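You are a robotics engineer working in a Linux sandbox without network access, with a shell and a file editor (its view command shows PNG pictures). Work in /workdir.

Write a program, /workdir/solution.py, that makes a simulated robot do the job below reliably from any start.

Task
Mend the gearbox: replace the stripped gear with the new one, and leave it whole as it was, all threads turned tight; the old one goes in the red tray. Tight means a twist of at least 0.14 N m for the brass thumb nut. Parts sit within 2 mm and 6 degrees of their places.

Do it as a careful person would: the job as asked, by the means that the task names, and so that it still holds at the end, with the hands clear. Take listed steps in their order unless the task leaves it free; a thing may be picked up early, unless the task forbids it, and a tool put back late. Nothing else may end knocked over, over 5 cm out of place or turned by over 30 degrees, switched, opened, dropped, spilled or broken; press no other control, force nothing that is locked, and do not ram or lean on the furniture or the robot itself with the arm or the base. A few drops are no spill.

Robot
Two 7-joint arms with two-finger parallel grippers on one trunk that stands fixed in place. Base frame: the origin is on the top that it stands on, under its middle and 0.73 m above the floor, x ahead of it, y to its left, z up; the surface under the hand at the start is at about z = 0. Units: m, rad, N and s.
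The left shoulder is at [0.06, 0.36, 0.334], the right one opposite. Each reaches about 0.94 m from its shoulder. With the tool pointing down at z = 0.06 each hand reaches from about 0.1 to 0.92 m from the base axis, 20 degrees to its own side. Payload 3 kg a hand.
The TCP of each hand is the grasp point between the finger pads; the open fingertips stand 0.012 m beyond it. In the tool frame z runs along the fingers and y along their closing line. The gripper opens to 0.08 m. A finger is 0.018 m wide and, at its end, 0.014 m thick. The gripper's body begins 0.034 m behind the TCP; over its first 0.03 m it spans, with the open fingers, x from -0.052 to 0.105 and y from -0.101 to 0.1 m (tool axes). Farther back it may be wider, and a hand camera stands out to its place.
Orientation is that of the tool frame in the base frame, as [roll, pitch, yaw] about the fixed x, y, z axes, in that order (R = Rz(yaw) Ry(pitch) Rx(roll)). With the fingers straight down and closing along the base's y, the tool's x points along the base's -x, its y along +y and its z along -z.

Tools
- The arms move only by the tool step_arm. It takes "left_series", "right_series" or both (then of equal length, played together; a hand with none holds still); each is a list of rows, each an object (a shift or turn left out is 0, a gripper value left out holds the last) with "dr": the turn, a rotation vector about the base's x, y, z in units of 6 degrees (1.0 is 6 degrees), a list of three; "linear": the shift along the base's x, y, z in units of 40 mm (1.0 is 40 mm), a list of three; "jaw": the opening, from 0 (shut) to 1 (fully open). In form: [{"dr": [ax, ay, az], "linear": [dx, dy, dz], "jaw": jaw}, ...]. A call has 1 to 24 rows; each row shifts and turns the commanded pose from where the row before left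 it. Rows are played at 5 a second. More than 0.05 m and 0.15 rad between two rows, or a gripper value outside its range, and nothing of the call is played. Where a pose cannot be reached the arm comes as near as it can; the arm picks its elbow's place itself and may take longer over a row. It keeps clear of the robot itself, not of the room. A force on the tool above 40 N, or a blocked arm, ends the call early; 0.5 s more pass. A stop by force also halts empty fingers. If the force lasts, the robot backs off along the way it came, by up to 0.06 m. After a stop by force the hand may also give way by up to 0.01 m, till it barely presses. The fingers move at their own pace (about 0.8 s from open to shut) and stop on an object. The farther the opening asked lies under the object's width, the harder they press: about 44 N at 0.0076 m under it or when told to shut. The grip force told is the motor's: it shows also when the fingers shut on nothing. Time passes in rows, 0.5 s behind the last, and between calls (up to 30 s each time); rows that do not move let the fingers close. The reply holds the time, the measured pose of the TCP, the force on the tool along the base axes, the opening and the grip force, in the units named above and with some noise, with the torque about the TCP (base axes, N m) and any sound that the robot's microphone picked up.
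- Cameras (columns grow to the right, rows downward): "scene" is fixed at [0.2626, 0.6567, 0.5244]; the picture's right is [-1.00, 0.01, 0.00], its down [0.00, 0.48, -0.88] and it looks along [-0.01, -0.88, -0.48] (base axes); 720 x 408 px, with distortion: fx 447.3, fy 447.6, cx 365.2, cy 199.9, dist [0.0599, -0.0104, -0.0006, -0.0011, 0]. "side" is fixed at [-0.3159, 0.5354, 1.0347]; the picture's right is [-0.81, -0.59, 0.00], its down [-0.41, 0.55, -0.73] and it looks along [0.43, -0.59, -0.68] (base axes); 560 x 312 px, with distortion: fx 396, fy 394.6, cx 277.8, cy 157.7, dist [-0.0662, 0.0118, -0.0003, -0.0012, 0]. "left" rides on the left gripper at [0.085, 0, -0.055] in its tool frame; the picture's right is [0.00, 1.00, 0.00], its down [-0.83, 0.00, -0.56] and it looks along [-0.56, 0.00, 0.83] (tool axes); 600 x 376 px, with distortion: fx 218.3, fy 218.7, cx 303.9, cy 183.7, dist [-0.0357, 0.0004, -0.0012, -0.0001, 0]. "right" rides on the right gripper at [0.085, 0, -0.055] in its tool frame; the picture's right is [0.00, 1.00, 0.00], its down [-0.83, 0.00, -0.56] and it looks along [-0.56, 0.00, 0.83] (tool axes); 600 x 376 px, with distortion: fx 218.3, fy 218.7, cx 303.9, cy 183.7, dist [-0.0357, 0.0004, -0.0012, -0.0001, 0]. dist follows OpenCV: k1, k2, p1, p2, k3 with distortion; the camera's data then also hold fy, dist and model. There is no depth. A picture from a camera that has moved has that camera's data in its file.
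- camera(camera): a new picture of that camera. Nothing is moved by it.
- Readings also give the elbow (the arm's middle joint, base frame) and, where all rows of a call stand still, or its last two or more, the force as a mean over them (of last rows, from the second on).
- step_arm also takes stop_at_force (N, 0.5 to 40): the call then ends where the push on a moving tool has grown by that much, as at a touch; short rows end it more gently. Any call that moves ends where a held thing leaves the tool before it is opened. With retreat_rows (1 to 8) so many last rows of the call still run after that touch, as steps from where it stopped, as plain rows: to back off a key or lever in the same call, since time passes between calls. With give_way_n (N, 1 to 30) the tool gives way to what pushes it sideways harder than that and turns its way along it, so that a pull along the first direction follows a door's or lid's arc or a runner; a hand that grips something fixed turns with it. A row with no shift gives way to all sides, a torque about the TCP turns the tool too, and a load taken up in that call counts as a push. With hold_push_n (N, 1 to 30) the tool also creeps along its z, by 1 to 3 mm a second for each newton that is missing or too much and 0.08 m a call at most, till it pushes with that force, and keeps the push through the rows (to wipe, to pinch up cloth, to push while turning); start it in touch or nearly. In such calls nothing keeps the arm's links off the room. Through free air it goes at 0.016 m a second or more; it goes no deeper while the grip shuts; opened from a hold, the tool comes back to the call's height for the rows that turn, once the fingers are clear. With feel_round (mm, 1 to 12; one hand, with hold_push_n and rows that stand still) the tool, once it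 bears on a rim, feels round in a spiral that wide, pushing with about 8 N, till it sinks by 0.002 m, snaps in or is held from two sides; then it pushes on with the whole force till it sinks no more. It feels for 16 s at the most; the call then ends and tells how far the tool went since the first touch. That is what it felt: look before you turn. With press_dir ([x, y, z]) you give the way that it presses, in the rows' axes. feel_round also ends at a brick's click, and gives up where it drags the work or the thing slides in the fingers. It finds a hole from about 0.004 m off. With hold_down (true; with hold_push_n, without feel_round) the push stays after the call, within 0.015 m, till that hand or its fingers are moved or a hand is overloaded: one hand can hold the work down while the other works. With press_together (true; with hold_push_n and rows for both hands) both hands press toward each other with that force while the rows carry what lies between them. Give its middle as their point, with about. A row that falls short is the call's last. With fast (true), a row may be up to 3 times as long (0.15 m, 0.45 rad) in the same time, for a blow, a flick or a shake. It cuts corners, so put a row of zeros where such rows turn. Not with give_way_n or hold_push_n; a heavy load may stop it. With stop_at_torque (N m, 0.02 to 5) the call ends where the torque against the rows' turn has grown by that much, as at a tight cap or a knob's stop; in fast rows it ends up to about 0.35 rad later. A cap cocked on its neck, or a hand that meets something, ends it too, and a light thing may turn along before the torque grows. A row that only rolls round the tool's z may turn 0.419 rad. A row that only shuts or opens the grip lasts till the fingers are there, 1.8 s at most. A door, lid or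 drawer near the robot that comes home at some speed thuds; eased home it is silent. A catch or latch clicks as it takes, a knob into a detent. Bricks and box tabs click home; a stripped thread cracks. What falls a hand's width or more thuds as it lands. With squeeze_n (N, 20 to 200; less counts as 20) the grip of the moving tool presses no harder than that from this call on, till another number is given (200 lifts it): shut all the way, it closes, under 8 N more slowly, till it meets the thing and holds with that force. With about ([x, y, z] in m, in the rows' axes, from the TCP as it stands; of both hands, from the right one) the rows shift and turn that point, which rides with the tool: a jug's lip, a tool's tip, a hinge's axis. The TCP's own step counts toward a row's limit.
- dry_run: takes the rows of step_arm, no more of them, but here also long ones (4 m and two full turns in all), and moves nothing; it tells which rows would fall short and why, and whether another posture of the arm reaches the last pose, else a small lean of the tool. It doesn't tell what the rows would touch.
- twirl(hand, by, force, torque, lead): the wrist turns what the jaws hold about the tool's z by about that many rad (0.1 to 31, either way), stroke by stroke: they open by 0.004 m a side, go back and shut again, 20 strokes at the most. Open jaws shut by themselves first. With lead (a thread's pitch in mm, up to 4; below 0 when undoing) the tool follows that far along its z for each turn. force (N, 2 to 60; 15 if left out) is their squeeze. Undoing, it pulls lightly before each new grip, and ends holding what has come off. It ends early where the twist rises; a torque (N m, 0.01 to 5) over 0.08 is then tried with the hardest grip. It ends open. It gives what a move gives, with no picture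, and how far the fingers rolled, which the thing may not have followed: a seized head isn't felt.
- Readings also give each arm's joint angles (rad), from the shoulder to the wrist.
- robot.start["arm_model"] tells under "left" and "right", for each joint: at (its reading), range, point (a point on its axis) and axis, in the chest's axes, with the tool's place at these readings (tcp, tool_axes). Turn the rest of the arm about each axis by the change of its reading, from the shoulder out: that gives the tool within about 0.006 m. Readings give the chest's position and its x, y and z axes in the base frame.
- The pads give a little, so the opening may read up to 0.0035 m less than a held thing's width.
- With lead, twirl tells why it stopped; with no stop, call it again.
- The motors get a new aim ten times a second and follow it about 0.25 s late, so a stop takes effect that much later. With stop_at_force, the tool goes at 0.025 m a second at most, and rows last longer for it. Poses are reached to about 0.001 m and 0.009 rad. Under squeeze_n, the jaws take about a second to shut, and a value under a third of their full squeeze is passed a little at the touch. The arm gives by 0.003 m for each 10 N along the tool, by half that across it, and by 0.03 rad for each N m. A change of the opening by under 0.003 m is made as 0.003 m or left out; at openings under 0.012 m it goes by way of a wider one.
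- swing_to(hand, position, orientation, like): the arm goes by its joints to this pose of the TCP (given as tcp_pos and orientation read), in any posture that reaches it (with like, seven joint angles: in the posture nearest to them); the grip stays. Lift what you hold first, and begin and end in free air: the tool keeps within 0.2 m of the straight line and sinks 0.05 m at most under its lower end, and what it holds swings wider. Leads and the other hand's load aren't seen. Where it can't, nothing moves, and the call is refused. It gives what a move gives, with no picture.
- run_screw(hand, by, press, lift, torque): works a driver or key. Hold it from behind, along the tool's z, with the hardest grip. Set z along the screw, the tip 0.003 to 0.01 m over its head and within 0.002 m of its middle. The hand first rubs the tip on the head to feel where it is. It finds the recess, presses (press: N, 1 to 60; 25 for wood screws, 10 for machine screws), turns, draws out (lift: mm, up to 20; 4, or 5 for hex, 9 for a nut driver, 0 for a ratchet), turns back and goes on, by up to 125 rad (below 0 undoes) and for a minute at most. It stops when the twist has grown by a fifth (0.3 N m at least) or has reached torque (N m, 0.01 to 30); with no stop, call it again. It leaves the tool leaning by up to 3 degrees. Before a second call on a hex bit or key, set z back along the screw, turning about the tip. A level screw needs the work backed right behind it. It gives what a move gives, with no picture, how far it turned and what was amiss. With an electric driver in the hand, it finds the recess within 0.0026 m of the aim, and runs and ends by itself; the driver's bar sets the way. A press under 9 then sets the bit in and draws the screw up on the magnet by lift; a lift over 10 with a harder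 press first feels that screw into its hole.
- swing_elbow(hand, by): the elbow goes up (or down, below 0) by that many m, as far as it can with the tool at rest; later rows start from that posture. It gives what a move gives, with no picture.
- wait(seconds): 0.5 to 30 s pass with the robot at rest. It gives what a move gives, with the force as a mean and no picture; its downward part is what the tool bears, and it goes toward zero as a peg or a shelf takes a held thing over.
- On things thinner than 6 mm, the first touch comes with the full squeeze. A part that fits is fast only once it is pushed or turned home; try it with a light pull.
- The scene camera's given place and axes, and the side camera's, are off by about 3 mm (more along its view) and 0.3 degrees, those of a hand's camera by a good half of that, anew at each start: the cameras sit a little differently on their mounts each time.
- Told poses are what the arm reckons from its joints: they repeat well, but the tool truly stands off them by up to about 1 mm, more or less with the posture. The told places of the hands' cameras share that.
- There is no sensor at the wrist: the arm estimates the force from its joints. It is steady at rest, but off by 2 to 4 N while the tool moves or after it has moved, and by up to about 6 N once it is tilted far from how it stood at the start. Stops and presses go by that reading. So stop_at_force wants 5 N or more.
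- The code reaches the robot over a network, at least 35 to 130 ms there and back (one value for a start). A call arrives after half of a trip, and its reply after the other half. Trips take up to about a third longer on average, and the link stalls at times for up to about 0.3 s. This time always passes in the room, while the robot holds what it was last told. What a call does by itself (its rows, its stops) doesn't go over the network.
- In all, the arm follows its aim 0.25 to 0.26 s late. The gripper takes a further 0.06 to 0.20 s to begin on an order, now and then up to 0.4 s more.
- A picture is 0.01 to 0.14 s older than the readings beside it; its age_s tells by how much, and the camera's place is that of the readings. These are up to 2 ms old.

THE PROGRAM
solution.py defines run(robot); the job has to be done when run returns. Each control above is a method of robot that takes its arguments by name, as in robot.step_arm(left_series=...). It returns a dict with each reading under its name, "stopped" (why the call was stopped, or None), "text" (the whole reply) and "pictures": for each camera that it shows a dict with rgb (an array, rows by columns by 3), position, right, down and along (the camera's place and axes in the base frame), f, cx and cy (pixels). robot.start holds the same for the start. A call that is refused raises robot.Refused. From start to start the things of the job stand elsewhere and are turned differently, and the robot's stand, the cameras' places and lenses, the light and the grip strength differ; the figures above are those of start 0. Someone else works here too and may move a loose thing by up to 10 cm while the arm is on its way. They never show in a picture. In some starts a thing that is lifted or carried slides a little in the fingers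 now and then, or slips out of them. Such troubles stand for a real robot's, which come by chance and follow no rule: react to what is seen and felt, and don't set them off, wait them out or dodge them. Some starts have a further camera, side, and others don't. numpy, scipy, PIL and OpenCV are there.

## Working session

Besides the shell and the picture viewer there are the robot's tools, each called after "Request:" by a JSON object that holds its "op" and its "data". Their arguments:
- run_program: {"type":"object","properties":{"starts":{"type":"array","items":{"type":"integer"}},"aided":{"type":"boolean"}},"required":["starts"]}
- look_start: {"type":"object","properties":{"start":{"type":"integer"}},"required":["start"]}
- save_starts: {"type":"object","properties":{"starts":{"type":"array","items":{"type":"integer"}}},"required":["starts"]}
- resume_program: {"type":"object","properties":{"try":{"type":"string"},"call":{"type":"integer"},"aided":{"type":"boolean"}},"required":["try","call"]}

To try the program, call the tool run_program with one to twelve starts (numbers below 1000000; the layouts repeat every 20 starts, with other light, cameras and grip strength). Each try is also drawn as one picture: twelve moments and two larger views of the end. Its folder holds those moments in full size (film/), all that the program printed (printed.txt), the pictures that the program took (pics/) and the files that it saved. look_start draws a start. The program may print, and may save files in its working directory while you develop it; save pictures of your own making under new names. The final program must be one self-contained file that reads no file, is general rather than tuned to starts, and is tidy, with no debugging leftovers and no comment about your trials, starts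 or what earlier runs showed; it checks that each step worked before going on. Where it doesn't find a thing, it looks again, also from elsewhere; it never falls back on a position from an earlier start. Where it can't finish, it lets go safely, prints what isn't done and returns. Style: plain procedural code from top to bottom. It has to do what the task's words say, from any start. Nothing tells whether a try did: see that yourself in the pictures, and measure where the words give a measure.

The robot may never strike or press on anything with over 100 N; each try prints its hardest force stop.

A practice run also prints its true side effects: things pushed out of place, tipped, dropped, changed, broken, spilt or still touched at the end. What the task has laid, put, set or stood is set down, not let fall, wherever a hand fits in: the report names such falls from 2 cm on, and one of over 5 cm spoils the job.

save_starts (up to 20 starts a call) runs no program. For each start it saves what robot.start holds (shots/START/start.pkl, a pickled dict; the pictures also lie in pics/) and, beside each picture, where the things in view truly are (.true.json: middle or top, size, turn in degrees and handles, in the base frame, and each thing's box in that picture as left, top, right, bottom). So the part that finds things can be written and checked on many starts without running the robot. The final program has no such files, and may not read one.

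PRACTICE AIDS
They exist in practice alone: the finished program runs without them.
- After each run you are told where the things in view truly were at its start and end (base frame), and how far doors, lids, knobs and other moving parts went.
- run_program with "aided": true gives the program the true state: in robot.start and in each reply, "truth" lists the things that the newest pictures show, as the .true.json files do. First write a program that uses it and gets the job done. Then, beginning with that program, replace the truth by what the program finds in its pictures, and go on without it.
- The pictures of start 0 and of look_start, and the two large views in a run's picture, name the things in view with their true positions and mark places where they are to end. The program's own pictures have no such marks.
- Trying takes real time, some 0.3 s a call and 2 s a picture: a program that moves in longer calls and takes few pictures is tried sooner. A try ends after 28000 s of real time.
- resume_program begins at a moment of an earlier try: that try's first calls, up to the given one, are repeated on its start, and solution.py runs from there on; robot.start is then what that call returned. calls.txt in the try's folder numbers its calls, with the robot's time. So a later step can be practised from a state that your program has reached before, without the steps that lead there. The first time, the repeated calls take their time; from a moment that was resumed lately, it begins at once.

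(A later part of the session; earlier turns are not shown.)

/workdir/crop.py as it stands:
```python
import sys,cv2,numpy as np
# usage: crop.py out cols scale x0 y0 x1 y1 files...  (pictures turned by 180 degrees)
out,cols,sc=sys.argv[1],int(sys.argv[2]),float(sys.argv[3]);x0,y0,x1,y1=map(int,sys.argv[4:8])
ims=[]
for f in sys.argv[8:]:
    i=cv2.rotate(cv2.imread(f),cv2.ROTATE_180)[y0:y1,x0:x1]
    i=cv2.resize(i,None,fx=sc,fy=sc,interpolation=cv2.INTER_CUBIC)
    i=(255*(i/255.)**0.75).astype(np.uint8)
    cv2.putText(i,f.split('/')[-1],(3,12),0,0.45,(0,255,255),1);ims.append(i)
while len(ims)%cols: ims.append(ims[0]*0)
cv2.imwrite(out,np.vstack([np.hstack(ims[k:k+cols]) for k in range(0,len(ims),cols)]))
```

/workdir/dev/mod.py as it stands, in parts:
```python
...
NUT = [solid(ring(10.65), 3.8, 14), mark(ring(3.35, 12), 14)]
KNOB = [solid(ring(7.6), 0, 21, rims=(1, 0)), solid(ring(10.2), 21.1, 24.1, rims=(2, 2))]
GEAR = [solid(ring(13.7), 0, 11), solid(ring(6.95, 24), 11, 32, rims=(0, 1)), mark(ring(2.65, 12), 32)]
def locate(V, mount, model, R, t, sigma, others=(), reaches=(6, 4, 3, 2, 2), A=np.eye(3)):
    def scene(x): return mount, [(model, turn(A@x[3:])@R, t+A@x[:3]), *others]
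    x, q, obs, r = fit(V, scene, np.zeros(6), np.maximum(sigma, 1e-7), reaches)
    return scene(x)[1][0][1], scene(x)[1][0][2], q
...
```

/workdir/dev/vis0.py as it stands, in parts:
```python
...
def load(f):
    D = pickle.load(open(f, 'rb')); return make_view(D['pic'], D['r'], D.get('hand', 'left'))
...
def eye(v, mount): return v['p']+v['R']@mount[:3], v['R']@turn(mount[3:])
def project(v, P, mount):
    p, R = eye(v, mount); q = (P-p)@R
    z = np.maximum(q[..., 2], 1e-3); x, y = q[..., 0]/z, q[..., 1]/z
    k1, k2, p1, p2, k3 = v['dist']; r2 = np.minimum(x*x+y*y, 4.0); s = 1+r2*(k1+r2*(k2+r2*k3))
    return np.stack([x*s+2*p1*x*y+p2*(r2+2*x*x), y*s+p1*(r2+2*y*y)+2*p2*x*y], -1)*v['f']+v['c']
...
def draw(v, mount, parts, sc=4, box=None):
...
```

View /tmp/a.png

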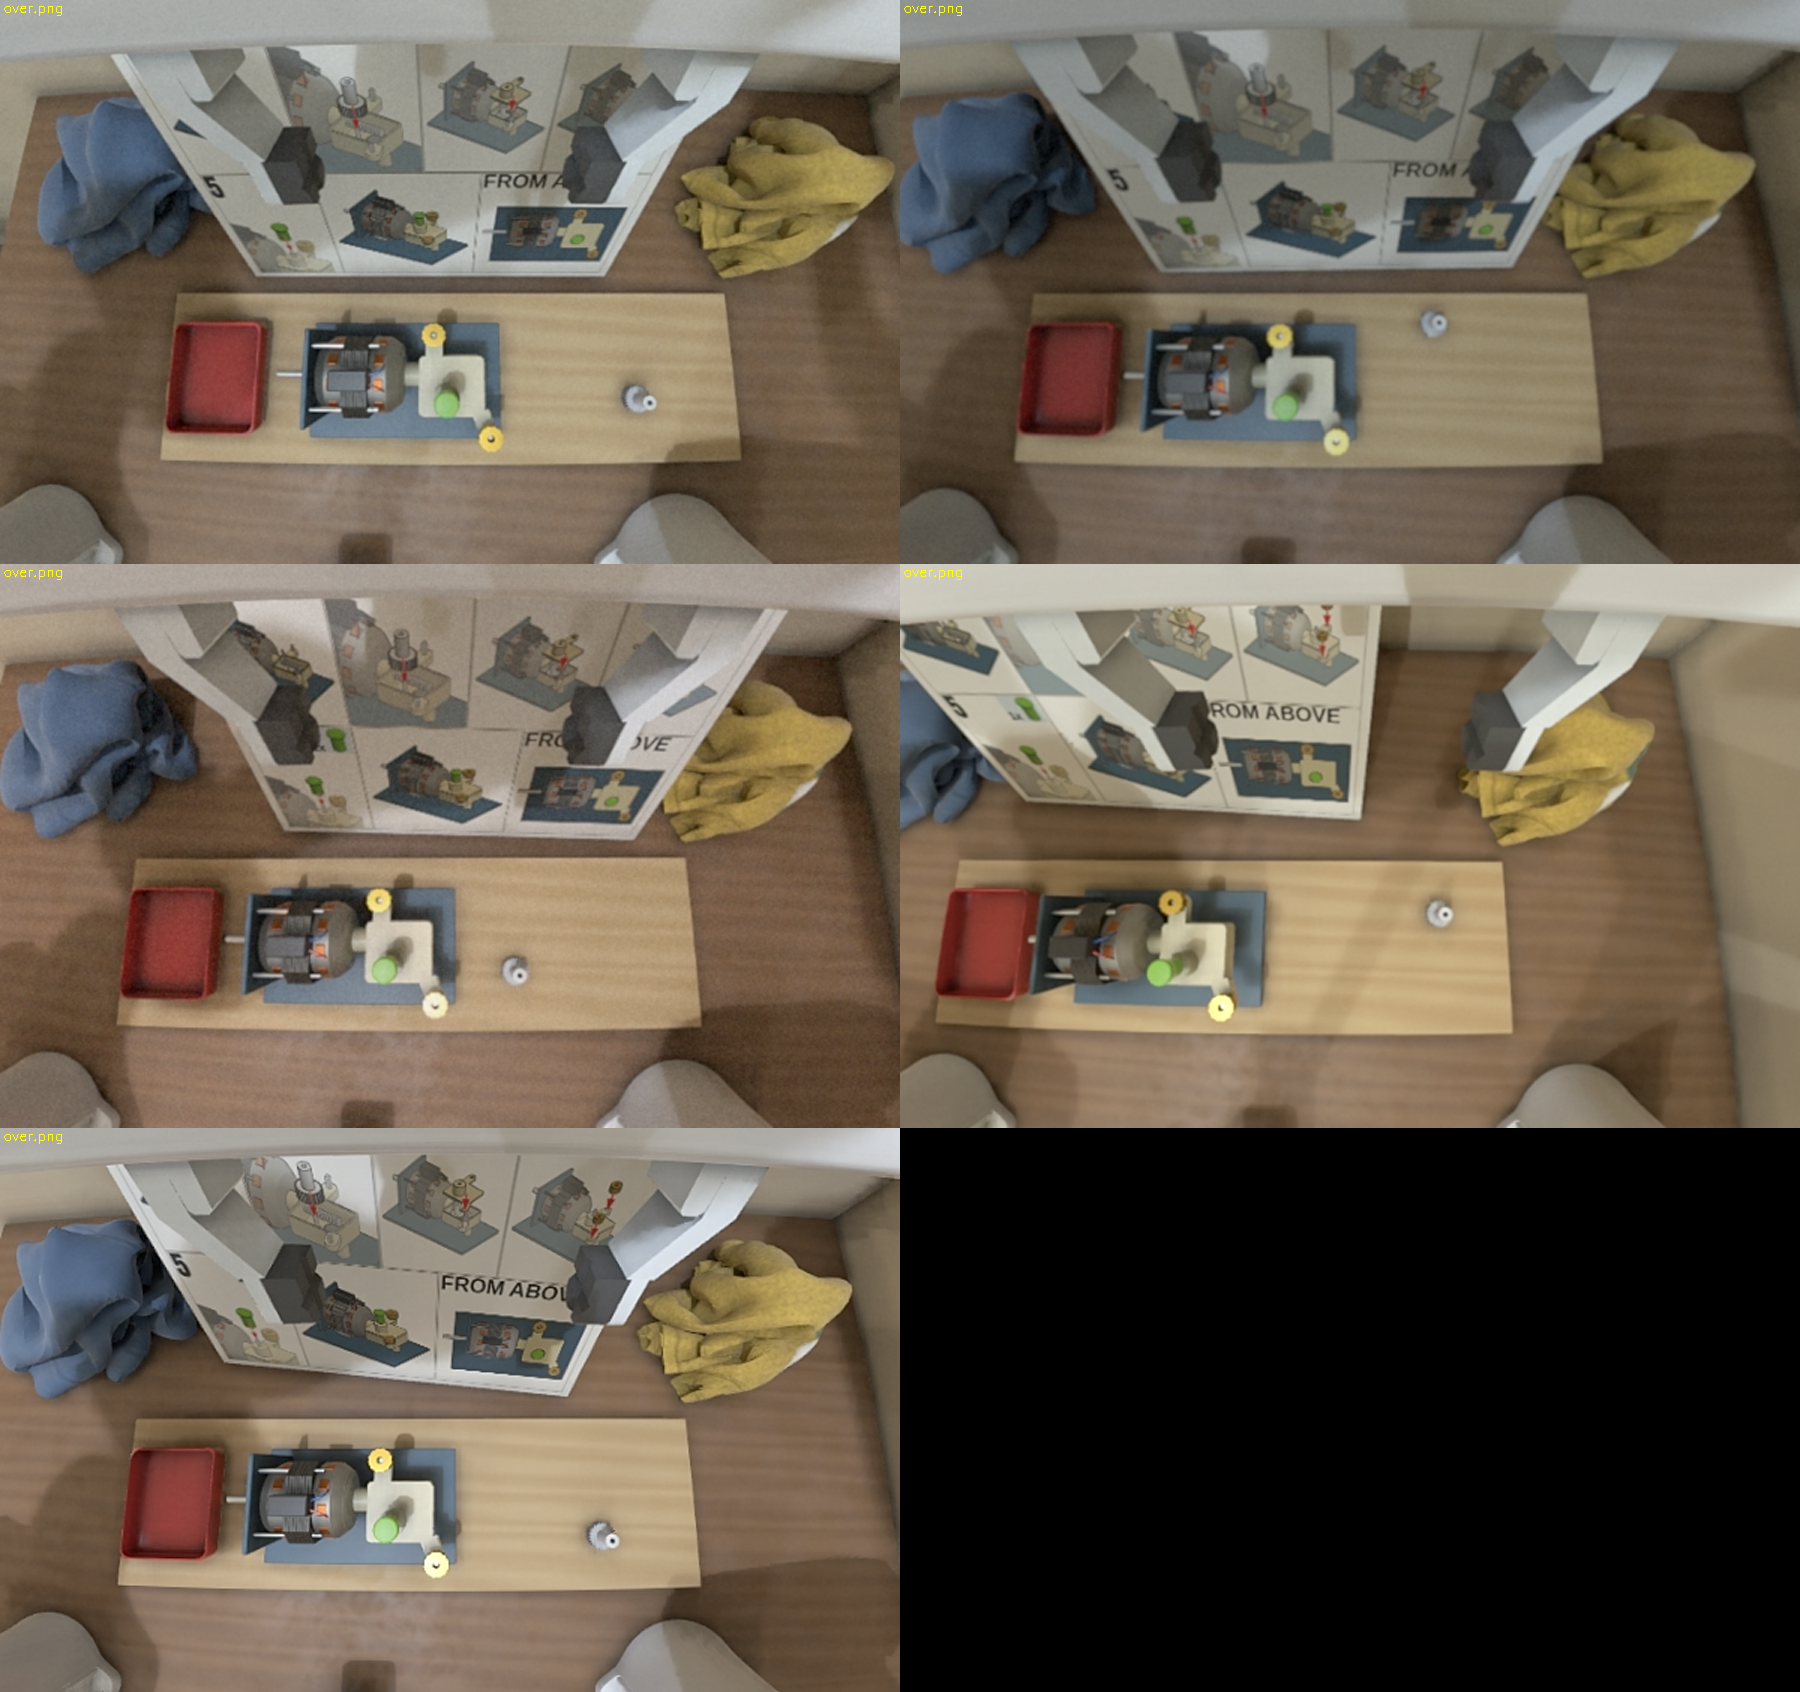

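```bash
cd /workdir; grep -n -B3 -m1 "stops so far" runs/015_start13/printed.txt | cut -c1-200; cat > /tmp/v.py <<'EOF'
exec(open('dev/vis0.py').read()); exec(open('dev/mod.py').read())
m0=np.array([-0.48, 1.44, -3.35, 0.5, 4.6, -1.0])*1e-3; m15=np.array([-0.02, 1.83, -3.81, 1.06, 1.39, 0.86])*1e-3
ims=[]
for f,m,M,o in [('runs/015_start0/k1.pkl',m15,KNOB,.018),('runs/012_start0/a4.pkl',m0,GEAR,.030),('runs/014_start0/n0b.pkl',m0,NUT,.0165),('runs/015_start0/c3.pkl',m15,KNOB,.049),('runs/012_start0/a3.pkl',m0,GEAR,.030),('runs/014_start0/n0a.pkl',m0,NUT,.051)]:
    v=load(f); t=v['tcp']-[0,0,o]
    R,t2,q=locate([v],m,M,np.eye(3),t,[.002,.002,.0002,0,0,0]); print(f,np.round((t2-t)@v['tool']*1e3,2),q)
    ims.append(draw(v,m,[(M,R,t2)],5,(t2+[0,0,.012],55)))
cv2.imwrite('/tmp/a.png',np.vstack([np.hstack(ims[:3]),np.hstack(ims[3:])]))
EOF
python3 /tmp/v.py
```

```text
37- pull t 92.7 p [253.4 -53.1 109.7] tilt [ 5. -6.] yaw -1.569 F [-1.5, 0.1, -0.1] Mz -0.03 w 0.0189 g 42.1
38- pull t 93.5 p [253.3 -53.  109.7] tilt [ 5. -6.] yaw -1.569 F [-0.9, -1.4, -6.2] Mz -0.01 w 0.0189 g 41.9
39-   TEXT ['heard: pop']
40:   TEXT ['stops so far: 1, the hardest at 40 N', 'stopped in row 4 (left hand): the force on th']
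runs/015_start0/k1.pkl [ 0.58  0.31 -0.01] 0.5486341
runs/012_start0/a4.pkl [ 0.44 -0.44  0.01] 0.5560938
runs/014_start0/n0b.pkl [0.02 0.26 0.03] 0.9166667
runs/015_start0/c3.pkl [-0.33 -1.22 -0.01] 0.86153847
runs/012_start0/a3.pkl [1.75 0.95 0.07] 0.6828125
runs/014_start0/n0a.pkl [ 0.85 -1.13  0.03] 0.8235294
```

View /tmp/a.png

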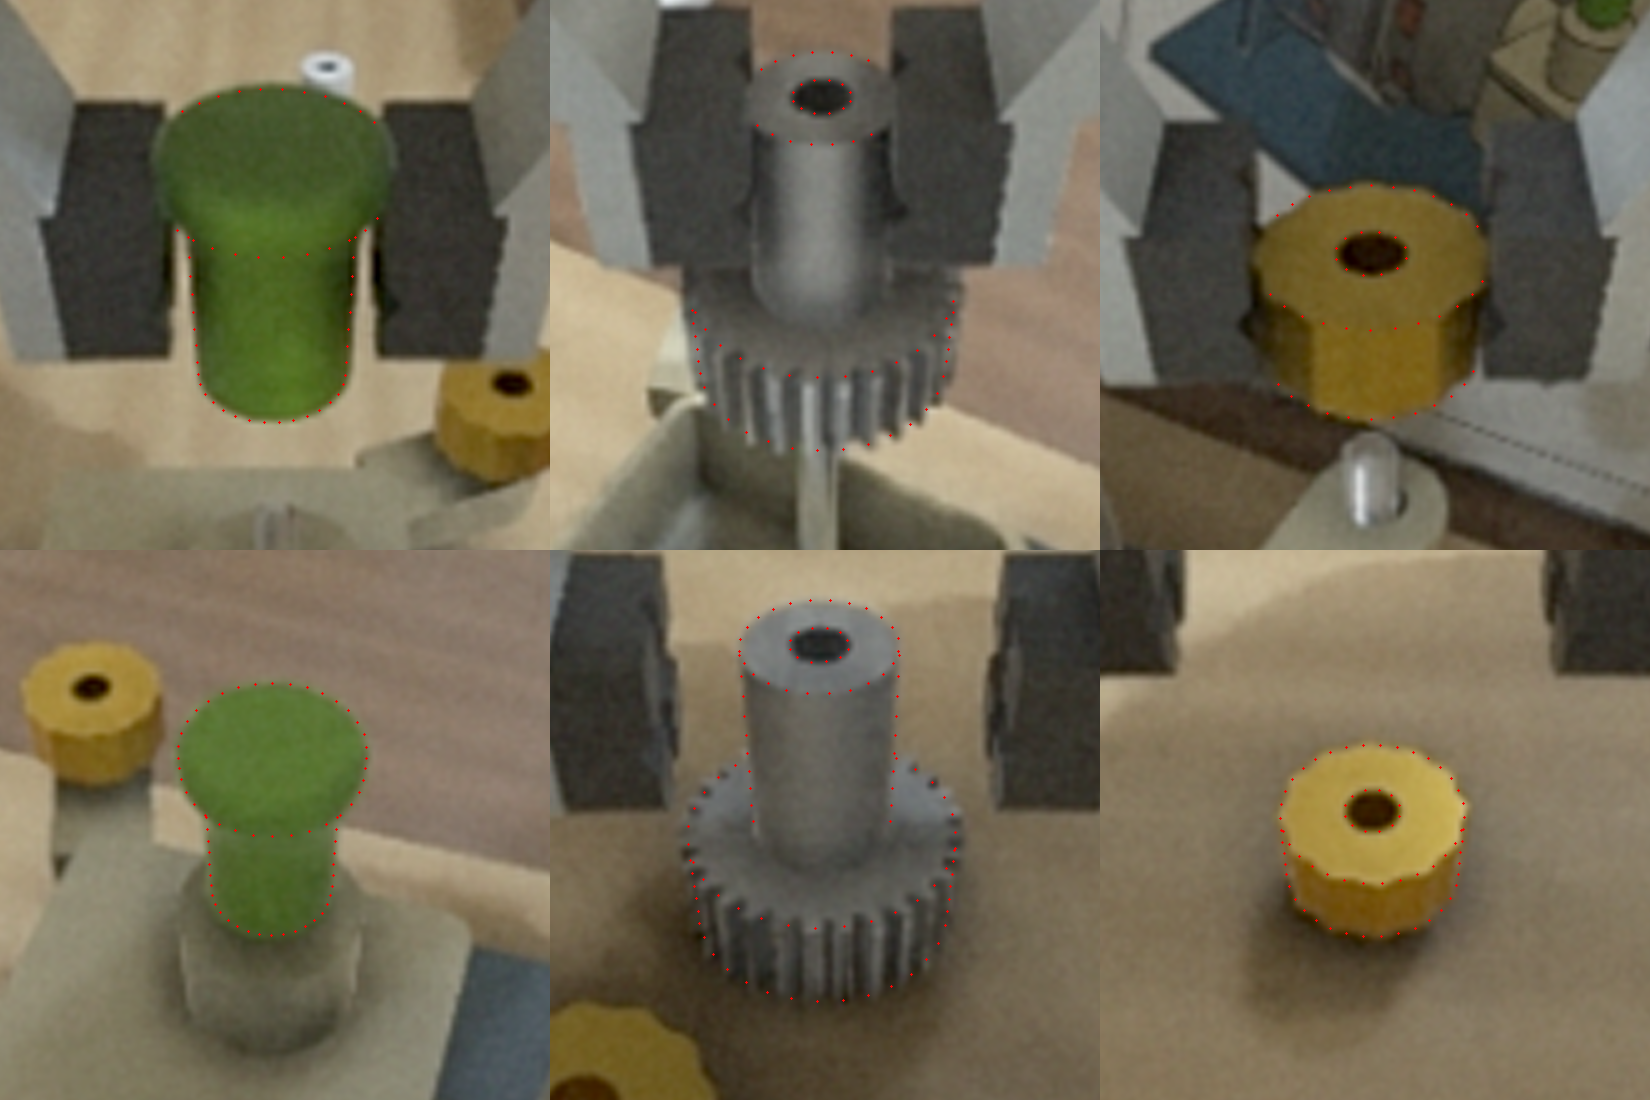

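```bash
cd /workdir; python3 crop.py /tmp/a.png 3 2.5 200 110 400 290 runs/015_start0/k{0,2,3}.png; python3 - <<'EOF'
import pickle,numpy as np
for n in ['k2','k3']:
    r=pickle.load(open(f'runs/015_start0/{n}.pkl','rb'))['r']; print(n,r['left_tcp_pos'],r['left_contact_force'],r['left_gripper_width'],r['left_finger_force'],[l for l in r['text'].split('\n') if not l.startswith(('left_','right','chest'))])
for s in range(20):
    r=pickle.load(open(f'shots/{s}/start.pkl','rb')); print(s,r['left_tcp_pos'],r['left_orientation'],r['right_tcp_pos'],r['right_orientation'])
print(r['arm_model']['right']['range'][6], r['arm_model']['right']['point'][0], r['arm_model']['left']['point'][0])
EOF
```

```text
k2 [0.2531, -0.1029, 0.1093] [-2.8, 11.4, 32.9] 0.019 44.1 ['time_s: 82.7', "left joints allow a turn about the tool's z of: [4.014, -3.142]"]
k3 [0.253, -0.1028, 0.1093] [1.3, -0.5, 1.0] 0.036 0.1 ['time_s: 84.2', "left joints allow a turn about the tool's z of: [4.014, -2.443]"]
0 [0.4849, 0.0108, 0.3971] [3.141, 0.0, 3.141] [0.393, -0.4127, 0.3526] [-3.141, 0.0, 3.142]
1 [0.5696, 0.1743, 0.3947] [-3.141, 0.0, 3.142] [0.5083, -0.383, 0.3926] [3.141, 0.0, -3.14]
2 [0.4771, 0.0881, 0.3662] [-3.14, 0.0, -3.14] [0.5325, -0.4432, 0.3266] [-3.142, 0.0, 3.141]
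3 [0.5405, 0.1202, 0.2999] [-3.142, 0.0, 3.14] [0.4367, -0.2114, 0.3424] [-3.141, 0.002, -3.141]
4 [0.4782, 0.0818, 0.3984] [-3.141, 0.0, -3.142] [0.5371, -0.2857, 0.3994] [-3.141, 0.0, 3.141]
5 [0.5494, 0.1498, 0.2941] [3.141, 0.0, 3.141] [0.424, -0.2364, 0.3827] [-3.141, 0.0, 3.141]
6 [0.5524, 0.3873, 0.3115] [-3.141, -0.002, -3.142] [0.4798, -0.0704, 0.3774] [3.142, 0.0, -3.141]
7 [0.5593, 0.1867, 0.3391] [-3.142, 0.0, -3.14] [0.5385, -0.2568, 0.3263] [3.141, 0.002, -3.141]
8 [0.5782, 0.1157, 0.3627] [-3.142, 0.0, -3.141] [0.5229, -0.3277, 0.3271] [-3.141, 0.0, -3.142]
9 [0.5244, 0.1157, 0.3748] [-3.141, 0.0, -3.14] [0.421, -0.2407, 0.4027] [-3.141, 0.0, -3.14]
10 [0.5671, 0.1696, 0.3856] [-3.141, 0.0, -3.141] [0.596, -0.332, 0.3538] [3.14, 0.002, 3.136]
11 [0.5799, 0.1348, 0.3859] [3.141, 0.0, 3.142] [0.5788, -0.3071, 0.3638] [-3.14, 0.0, 3.14]
12 [0.5711, 0.3086, 0.3081] [-3.14, 0.002, -3.14] [0.4775, -0.0858, 0.3208] [3.141, -0.004, 3.138]
13 [0.4569, 0.1637, 0.3537] [-3.141, -0.002, -3.142] [0.4808, -0.3186, 0.3516] [3.142, 0.0, 3.141]
14 [0.4452, 0.1922, 0.3877] [3.142, 0.0, 3.141] [0.5513, -0.2361, 0.3084] [-3.141, 0.0, -3.14]
15 [0.4605, 0.3252, 0.3428] [3.142, 0.0, 3.142] [0.464, -0.1404, 0.3571] [3.141, -0.002, -3.142]
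16 [0.5474, 0.1051, 0.2954] [3.141, 0.0, -3.14] [0.4852, -0.2794, 0.3413] [3.14, 0.0, 3.142]
17 [0.5718, 0.1089, 0.3535] [3.141, 0.0, 3.141] [0.4648, -0.2588, 0.308] [-3.142, 0.0, 3.141]
18 [0.5768, 0.1901, 0.3147] [-3.142, 0.001, 3.14] [0.4255, -0.2896, 0.3573] [-3.141, 0.0, -3.14]
19 [0.581, 0.1762, 0.3839] [-3.142, 0.0, 3.14] [0.4369, -0.2113, 0.3418] [3.141, -0.002, 3.14]
[-3.64774, 2.07694] [0.06, -0.36, 0.0] [0.06, 0.36, 0.0]
```

View /tmp/a.png

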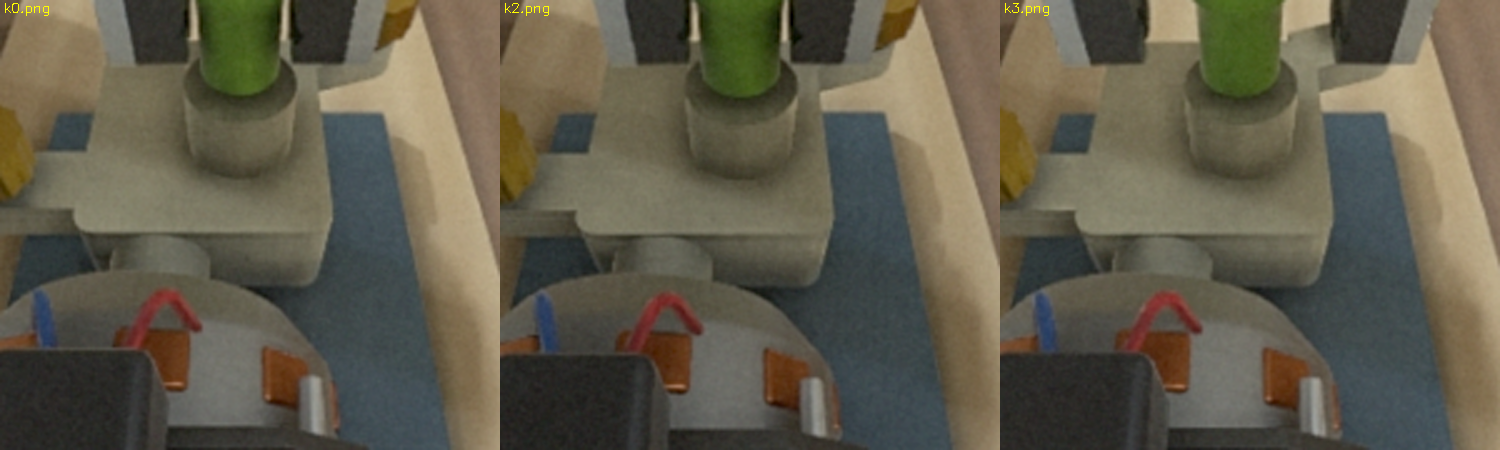

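```bash
cd /workdir; sed -n '30,46p' runs/015_start13/printed.txt | cut -c1-200; grep -n -A4 "^grip\|^down" runs/009_start0/printed.txt | grep -v TRUE | sed -n '1,8p' | cut -c1-160; grep "^down" runs/009_start0/printed.txt runs/010_start0/printed.txt | cut -c1-170; sed -n '30,75p' runs/015_start0/calls.txt | head -0; ls runs/015_start13/film
```

```text
  inhand k2 [ 1.43 -0.43 17.51] was [ 0.07 -0.26 18.4 ] tilt [-2. 10.] yaw -0.0000 q 0.71
   TRUE [('knob', [0.253, -0.053, 0.104], -90.0, 0), ('tand', [0.261, 0.001, 0.06], -90.0, 0)]
   TRUE [('knob', [0.253, -0.053, 0.104], -90.0, 0), ('tand', [0.261, 0.001, 0.061], -90.0, 0)]
 pull t 89.5 p [253.3 -53.  109.6] tilt [ 5. -6.] yaw -1.569 F [-5.8, 8.3, 23.0] Mz -0.02 w 0.0189 g 42.6
 pull t 90.3 p [253.3 -53.  109.6] tilt [ 5. -6.] yaw -1.569 F [-4.6, 6.0, 16.9] Mz -0.01 w 0.0189 g 41.4
 pull t 91.1 p [253.3 -53.1 109.6] tilt [ 5. -6.] yaw -1.569 F [-3.7, 4.2, 11.2] Mz -0.01 w 0.0189 g 42.2
 pull t 91.9 p [253.3 -53.1 109.6] tilt [ 5. -6.] yaw -1.569 F [-2.7, 2.0, 5.4] Mz 0.0 w 0.0189 g 42.0
 pull t 92.7 p [253.4 -53.1 109.7] tilt [ 5. -6.] yaw -1.569 F [-1.5, 0.1, -0.1] Mz -0.03 w 0.0189 g 42.1
 pull t 93.5 p [253.3 -53.  109.7] tilt [ 5. -6.] yaw -1.569 F [-0.9, -1.4, -6.2] Mz -0.01 w 0.0189 g 41.9
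   TEXT ['heard: pop']
   TEXT ['stops so far: 1, the hardest at 40 N', 'stopped in row 4 (left hand): the force on th']
   TEXT ['stops so far: 1, the hardest at 40 N', 'stopped in row 3 (left hand): the force on th']
down t 101.9 p [ 315.2 -158.4   33.1] tilt [-9. 11.] yaw -2.597 F [-0.4, -2.1, -0.3] Mz -0.09 w 0.0185 g 42.1
   TEXT ['stops so far: 1, the hardest at 40 N']
   TEXT ['stops so far: 1, the hardest at 40 N']
   TEXT ['stops so far: 1, the hardest at 40 N']
   TEXT ['stops so far: 1, the hardest at 40 N']
4:grip t 25.0 p [ 253.  -102.2  109.1] tilt [ 4. -5.] yaw -1.570 F [0.1, -0.6, 0.2] Mz 0.05 w 0.0194 g 43.8
5-   TEXT ['heard: pop']
6-   TEXT ['stopped in row 3 (left hand): the force on the tool changed by as much as was asked; the c']
7:down t 33.0 p [ 315.6 -210.1   33.3] tilt [-4. 11.] yaw -2.599 F [1.5, -1.4, 2.0] Mz 0.0 w 0.0192 g 44.5
8-   settle 3 [-0.09  0.15 -0.6 ]
9-at nut t 43.1 p [ 217.  -142.8   84.6] tilt [ 7. -4.] yaw 1.783 F [-0.5, -0.4, 0.7] Mz -0.04 w 0.0312 g 0.0
10:grip t 44.4 p [ 216.8 -142.9   84.6] tilt [ 7. -4.] yaw 1.784 F [-1.4, -0.8, 0.6] Mz 0.11 w 0.0204 g 43.7
11-break t 45.2 p [ 216.8 -142.9   84.5] tilt [ 5. -4.] yaw 1.795 F [-0.8, 0.2, 0.6] Mz -0.03 w 0.0204 g 44.1
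runs/009_start0/printed.txt:down t 33.0 p [ 315.6 -210.1   33.3] tilt [-4. 11.] yaw -2.599 F [1.5, -1.4, 2.0] Mz 0.0 w 0.0192 g 44.5
runs/009_start0/printed.txt:down t 123.3 p [ 309.4 -270.9   27.3] tilt [ -2. -13.] yaw -3.139 F [1.0, -0.7, 1.0] Mz 0.13 w 0.0204 g 44.1
runs/009_start0/printed.txt:down t 207.4 p [ 300.6 -329.4   28.5] tilt [2. 4.] yaw -3.138 F [0.3, -0.1, 0.7] Mz 0.12 w 0.0197 g 44.0
runs/009_start0/printed.txt:down t 226.8 p [ 219.1 -235.1   28.3] tilt [ 2. -0.] yaw -1.576 F [1.2, 0.6, 0.3] Mz 0.12 w 0.0233 g 44.4
runs/010_start0/printed.txt:down t 261.5 p [ 325.7 -384.3   39.4] tilt [ 1. -4.] yaw -2.303 F [-0.2, -0.6, 0.6] Mz 0.16 w 0.0132 g 43.7
00_0s.png
01_17s.png
02_28s.png
03_44s.png
04_56s.png
05_72s.png
06_83s.png
07_102s.png
08_115s.png
09_134s.png
10_149s.png
11_170s.png
```

```bash
cd /workdir; cat > /tmp/v.py <<'EOF'
exec(open('dev/vis0.py').read()); exec(open('dev/mod.py').read())
import glob
def chroma(v,P,r=1):
    u=project(v,np.array(P),np.zeros(6)); 
    if not(5<u[0]<595 and 5<u[1]<330): return None
    x,y=np.round(u).astype(int); c=v['rgb'][y-r:y+r+1,x-r:x+r+1].reshape(-1,3).mean(0)+4
    return np.r_[np.log(c[0]/c[1]),np.log(c[2]/c[1]),c[1]]
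for f in sorted(glob.glob('runs/0*/over.pkl'))+['runs/009_start0/p0.pkl','runs/009_start0/p2.pkl','runs/012_start0/a2.pkl','runs/012_start0/b0.pkl','runs/012_start0/a8.pkl']:
    v=load(f); T=pickle.load(open(f,'rb'))['truth'] or []; out=[]
    for t in T:
        n=t['name']
        if 'centre' not in t or any(k in n for k in ('leaf','shirt','short','motor','scrap')): continue
        P=np.array(t['centre'])
        if 'nut' in n: P=P+[0.006,0,0.007]
        if 'lid' in n: P=P+[0.012,-0.01,-0.007]
        if 'knob' in n: P=P+[0,0,0.01]
        if 'board' in n: P=P+[0.07,-0.25,0]
        c=chroma(v,P)
        if c is not None: out.append('%s %.2f %.2f %d'%(n.split()[-1] if 'strip' not in n else 'old',*c))
    c=chroma(v,[0.12,-0.15,0]); out.append('table %.2f %.2f %d'%tuple(c) if c is not None else '')
    print(f[5:],' | '.join(out))
EOF
python3 /tmp/v.py; python3 crop.py /tmp/a.png 2 1.5 0 0 600 376 runs/009_start0/{p0,p2}.png runs/012_start0/{a2,a8}.png
```

```text
008_start0/over.pkl gear -0.03 -0.01 148 | lid -0.00 -0.14 183 | nut 0.16 -0.89 170 | nut 0.15 -0.79 193 | knob -0.34 -0.57 184 | board 0.16 -0.32 132 | tray 1.05 -0.03 43 | table 0.19 -0.20 91
008_start6/over.pkl gear 0.01 -0.06 198 | lid 0.04 -0.23 204 | nut 0.24 -0.83 111 | nut 0.02 -0.49 227 | knob -0.34 -0.89 192 | board 0.21 -0.41 137 | table 0.24 -0.28 105
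008_start9/over.pkl gear 0.00 0.01 170 | lid 0.01 -0.11 209 | nut 0.15 -0.78 195 | nut 0.00 -0.15 258 | knob -0.26 -0.39 220 | board 0.16 -0.31 146 | tray 1.02 -0.08 45 | table 0.21 -0.17 99
015_start0/over.pkl gear -0.01 -0.02 134 | lid -0.00 -0.14 186 | nut 0.16 -0.89 170 | nut 0.16 -0.81 194 | knob -0.33 -0.56 185 | board 0.16 -0.31 131 | tray 1.06 -0.04 42 | table 0.18 -0.20 93
015_start13/over.pkl gear 0.03 -0.01 190 | lid 0.06 -0.14 198 | nut 0.17 -0.75 196 | nut 0.03 -0.19 236 | knob -0.22 -0.45 199 | board 0.22 -0.35 125 | tray 1.11 -0.15 41 | table 0.28 -0.20 92
015_start7/over.pkl gear -0.05 0.02 137 | lid -0.03 -0.11 157 | nut 0.12 -0.68 145 | nut 0.01 -0.38 177 | knob -0.33 -0.47 163 | board 0.13 -0.32 108 | tray 1.03 -0.06 33 | table 0.17 -0.18 74
009_start0/p0.pkl gear 0.00 -0.05 108 | lid 0.04 -0.27 121 | nut 0.28 -0.78 73 | nut 0.33 -1.22 59 | knob -0.43 -1.34 108 | board 0.18 -0.42 90 | table 0.18 -0.17 98
009_start0/p2.pkl gear -0.02 -0.03 140 | lid 0.04 -0.24 114 | nut 0.32 -1.44 59 | knob -0.41 -1.24 105 | old 0.27 -0.47 28 | tray -0.30 0.43 24 | table 0.17 -0.18 96
012_start0/a2.pkl gear 0.03 -0.10 73 | lid 0.02 -0.20 124 | nut 0.28 -1.30 65 | nut 0.25 -1.15 90 | old 0.38 -0.59 28 | board 0.18 -0.40 74 | table 0.18 -0.16 104
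012_start0/b0.pkl lid 0.06 -0.35 91 | nut -0.01 -0.04 104 | nut 0.26 -0.65 69 | knob -0.41 -1.16 104 | old 0.01 -0.13 93 | board 0.19 -0.36 88 | table 0.19 -0.17 100
012_start0/a8.pkl gear -0.01 -0.08 79 | lid 0.00 -0.16 199 | nut 0.20 -0.59 105 | nut 0.30 -1.12 85 | knob -0.40 -1.18 123 | old 0.38 -0.59 45 | board 0.14 -0.32 130 | table 0.22 -0.23 99
```

View /tmp/a.png

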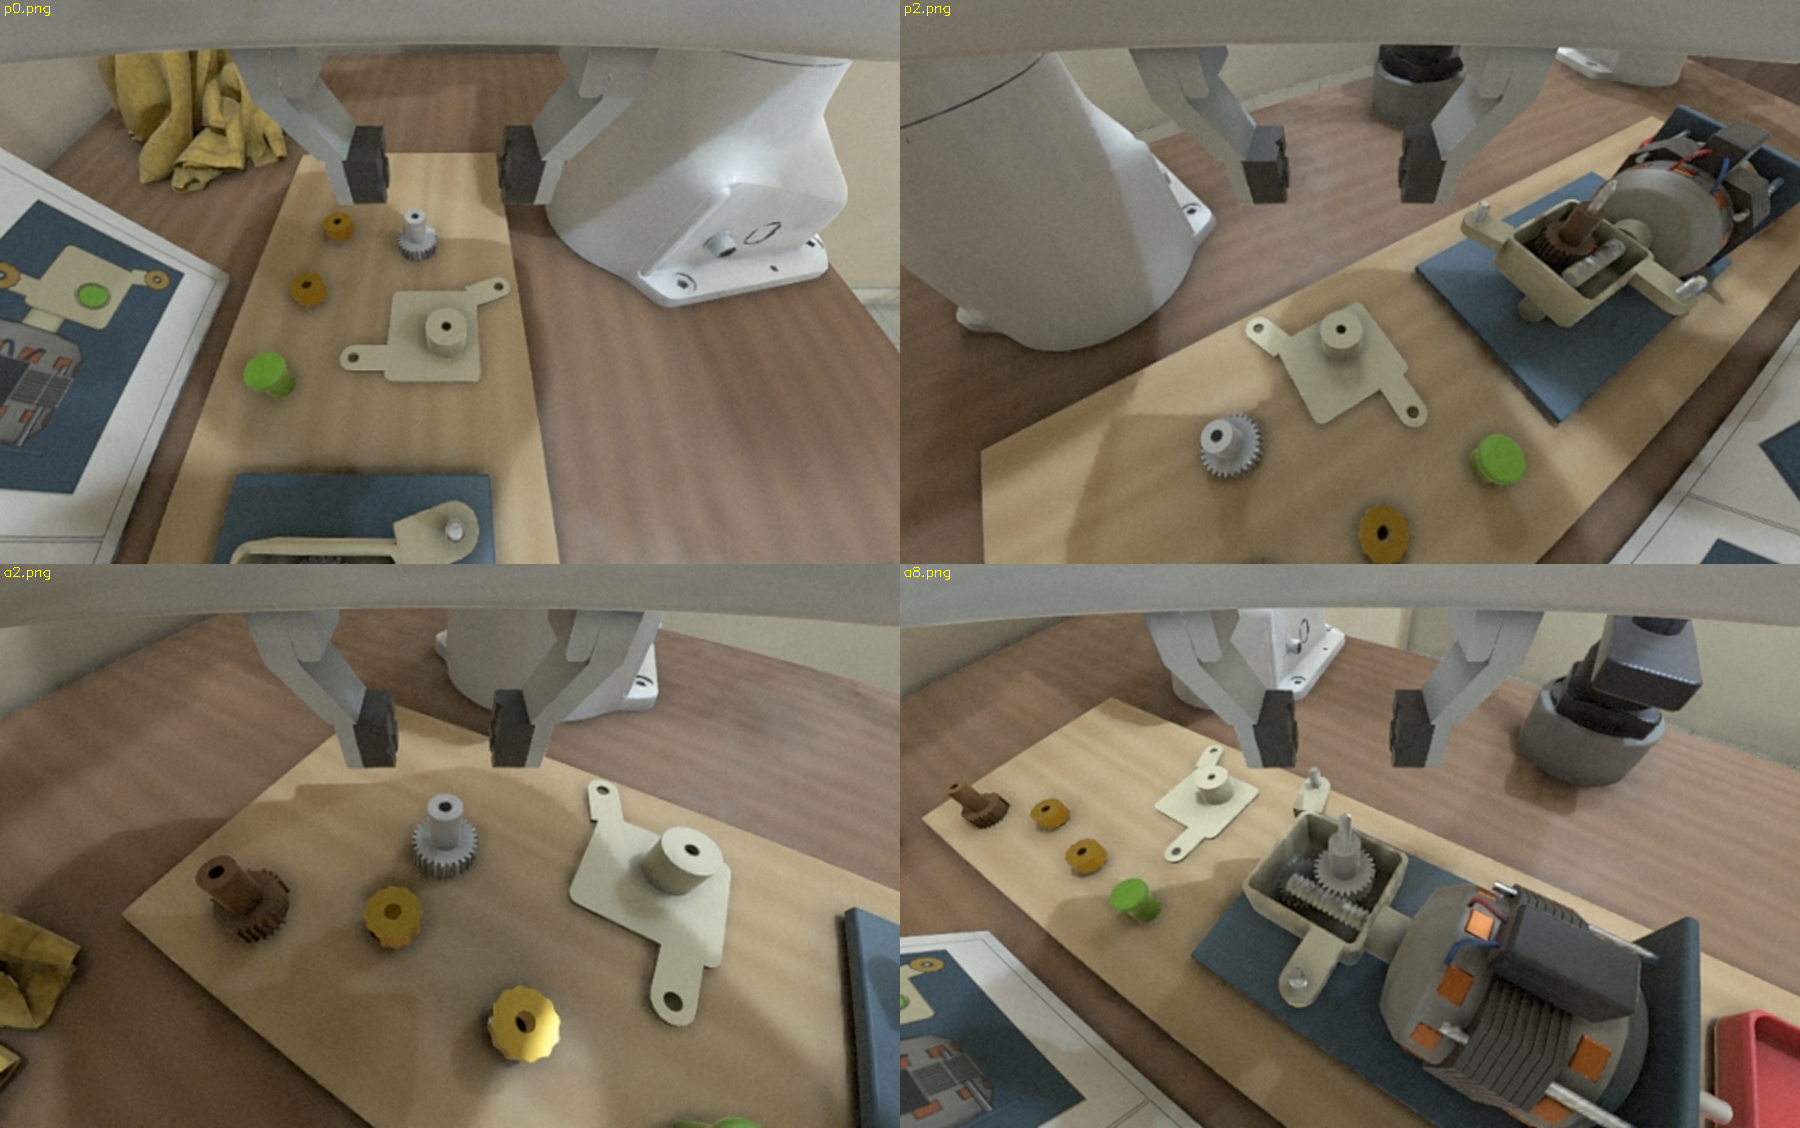

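```bash
cd /workdir; ls runs/012_start0/film runs/015_start13/film | head -30; python3 - <<'EOF'
import cv2,glob,numpy as np
fs=sorted(glob.glob('runs/015_start13/film/*.png')); im=cv2.imread(fs[3]); print(im.shape)
ims=[]
for f in [fs[1],fs[2],fs[3],fs[7],fs[8],fs[11]]:
    im=cv2.imread(f); h,w=im.shape[:2]
    ims.append(cv2.resize(im[int(h*.1):int(h*.75),int(w*.3):int(w*.7)],(600,560),interpolation=cv2.INTER_CUBIC))
cv2.imwrite('/tmp/a.png',np.vstack([np.hstack(ims[:3]),np.hstack(ims[3:])]))
EOF
```

```text
runs/012_start0/film:
00_245s.png
01_259s.png
02_287s.png
03_303s.png
04_319s.png
05_336s.png
06_374s.png
07_394s.png
08_415s.png
09_437s.png
10_486s.png
11_495s.png

runs/015_start13/film:
00_0s.png
01_17s.png
02_28s.png
03_44s.png
04_56s.png
05_72s.png
06_83s.png
07_102s.png
08_115s.png
09_134s.png
10_149s.png
11_170s.png
(400, 640, 3)
```

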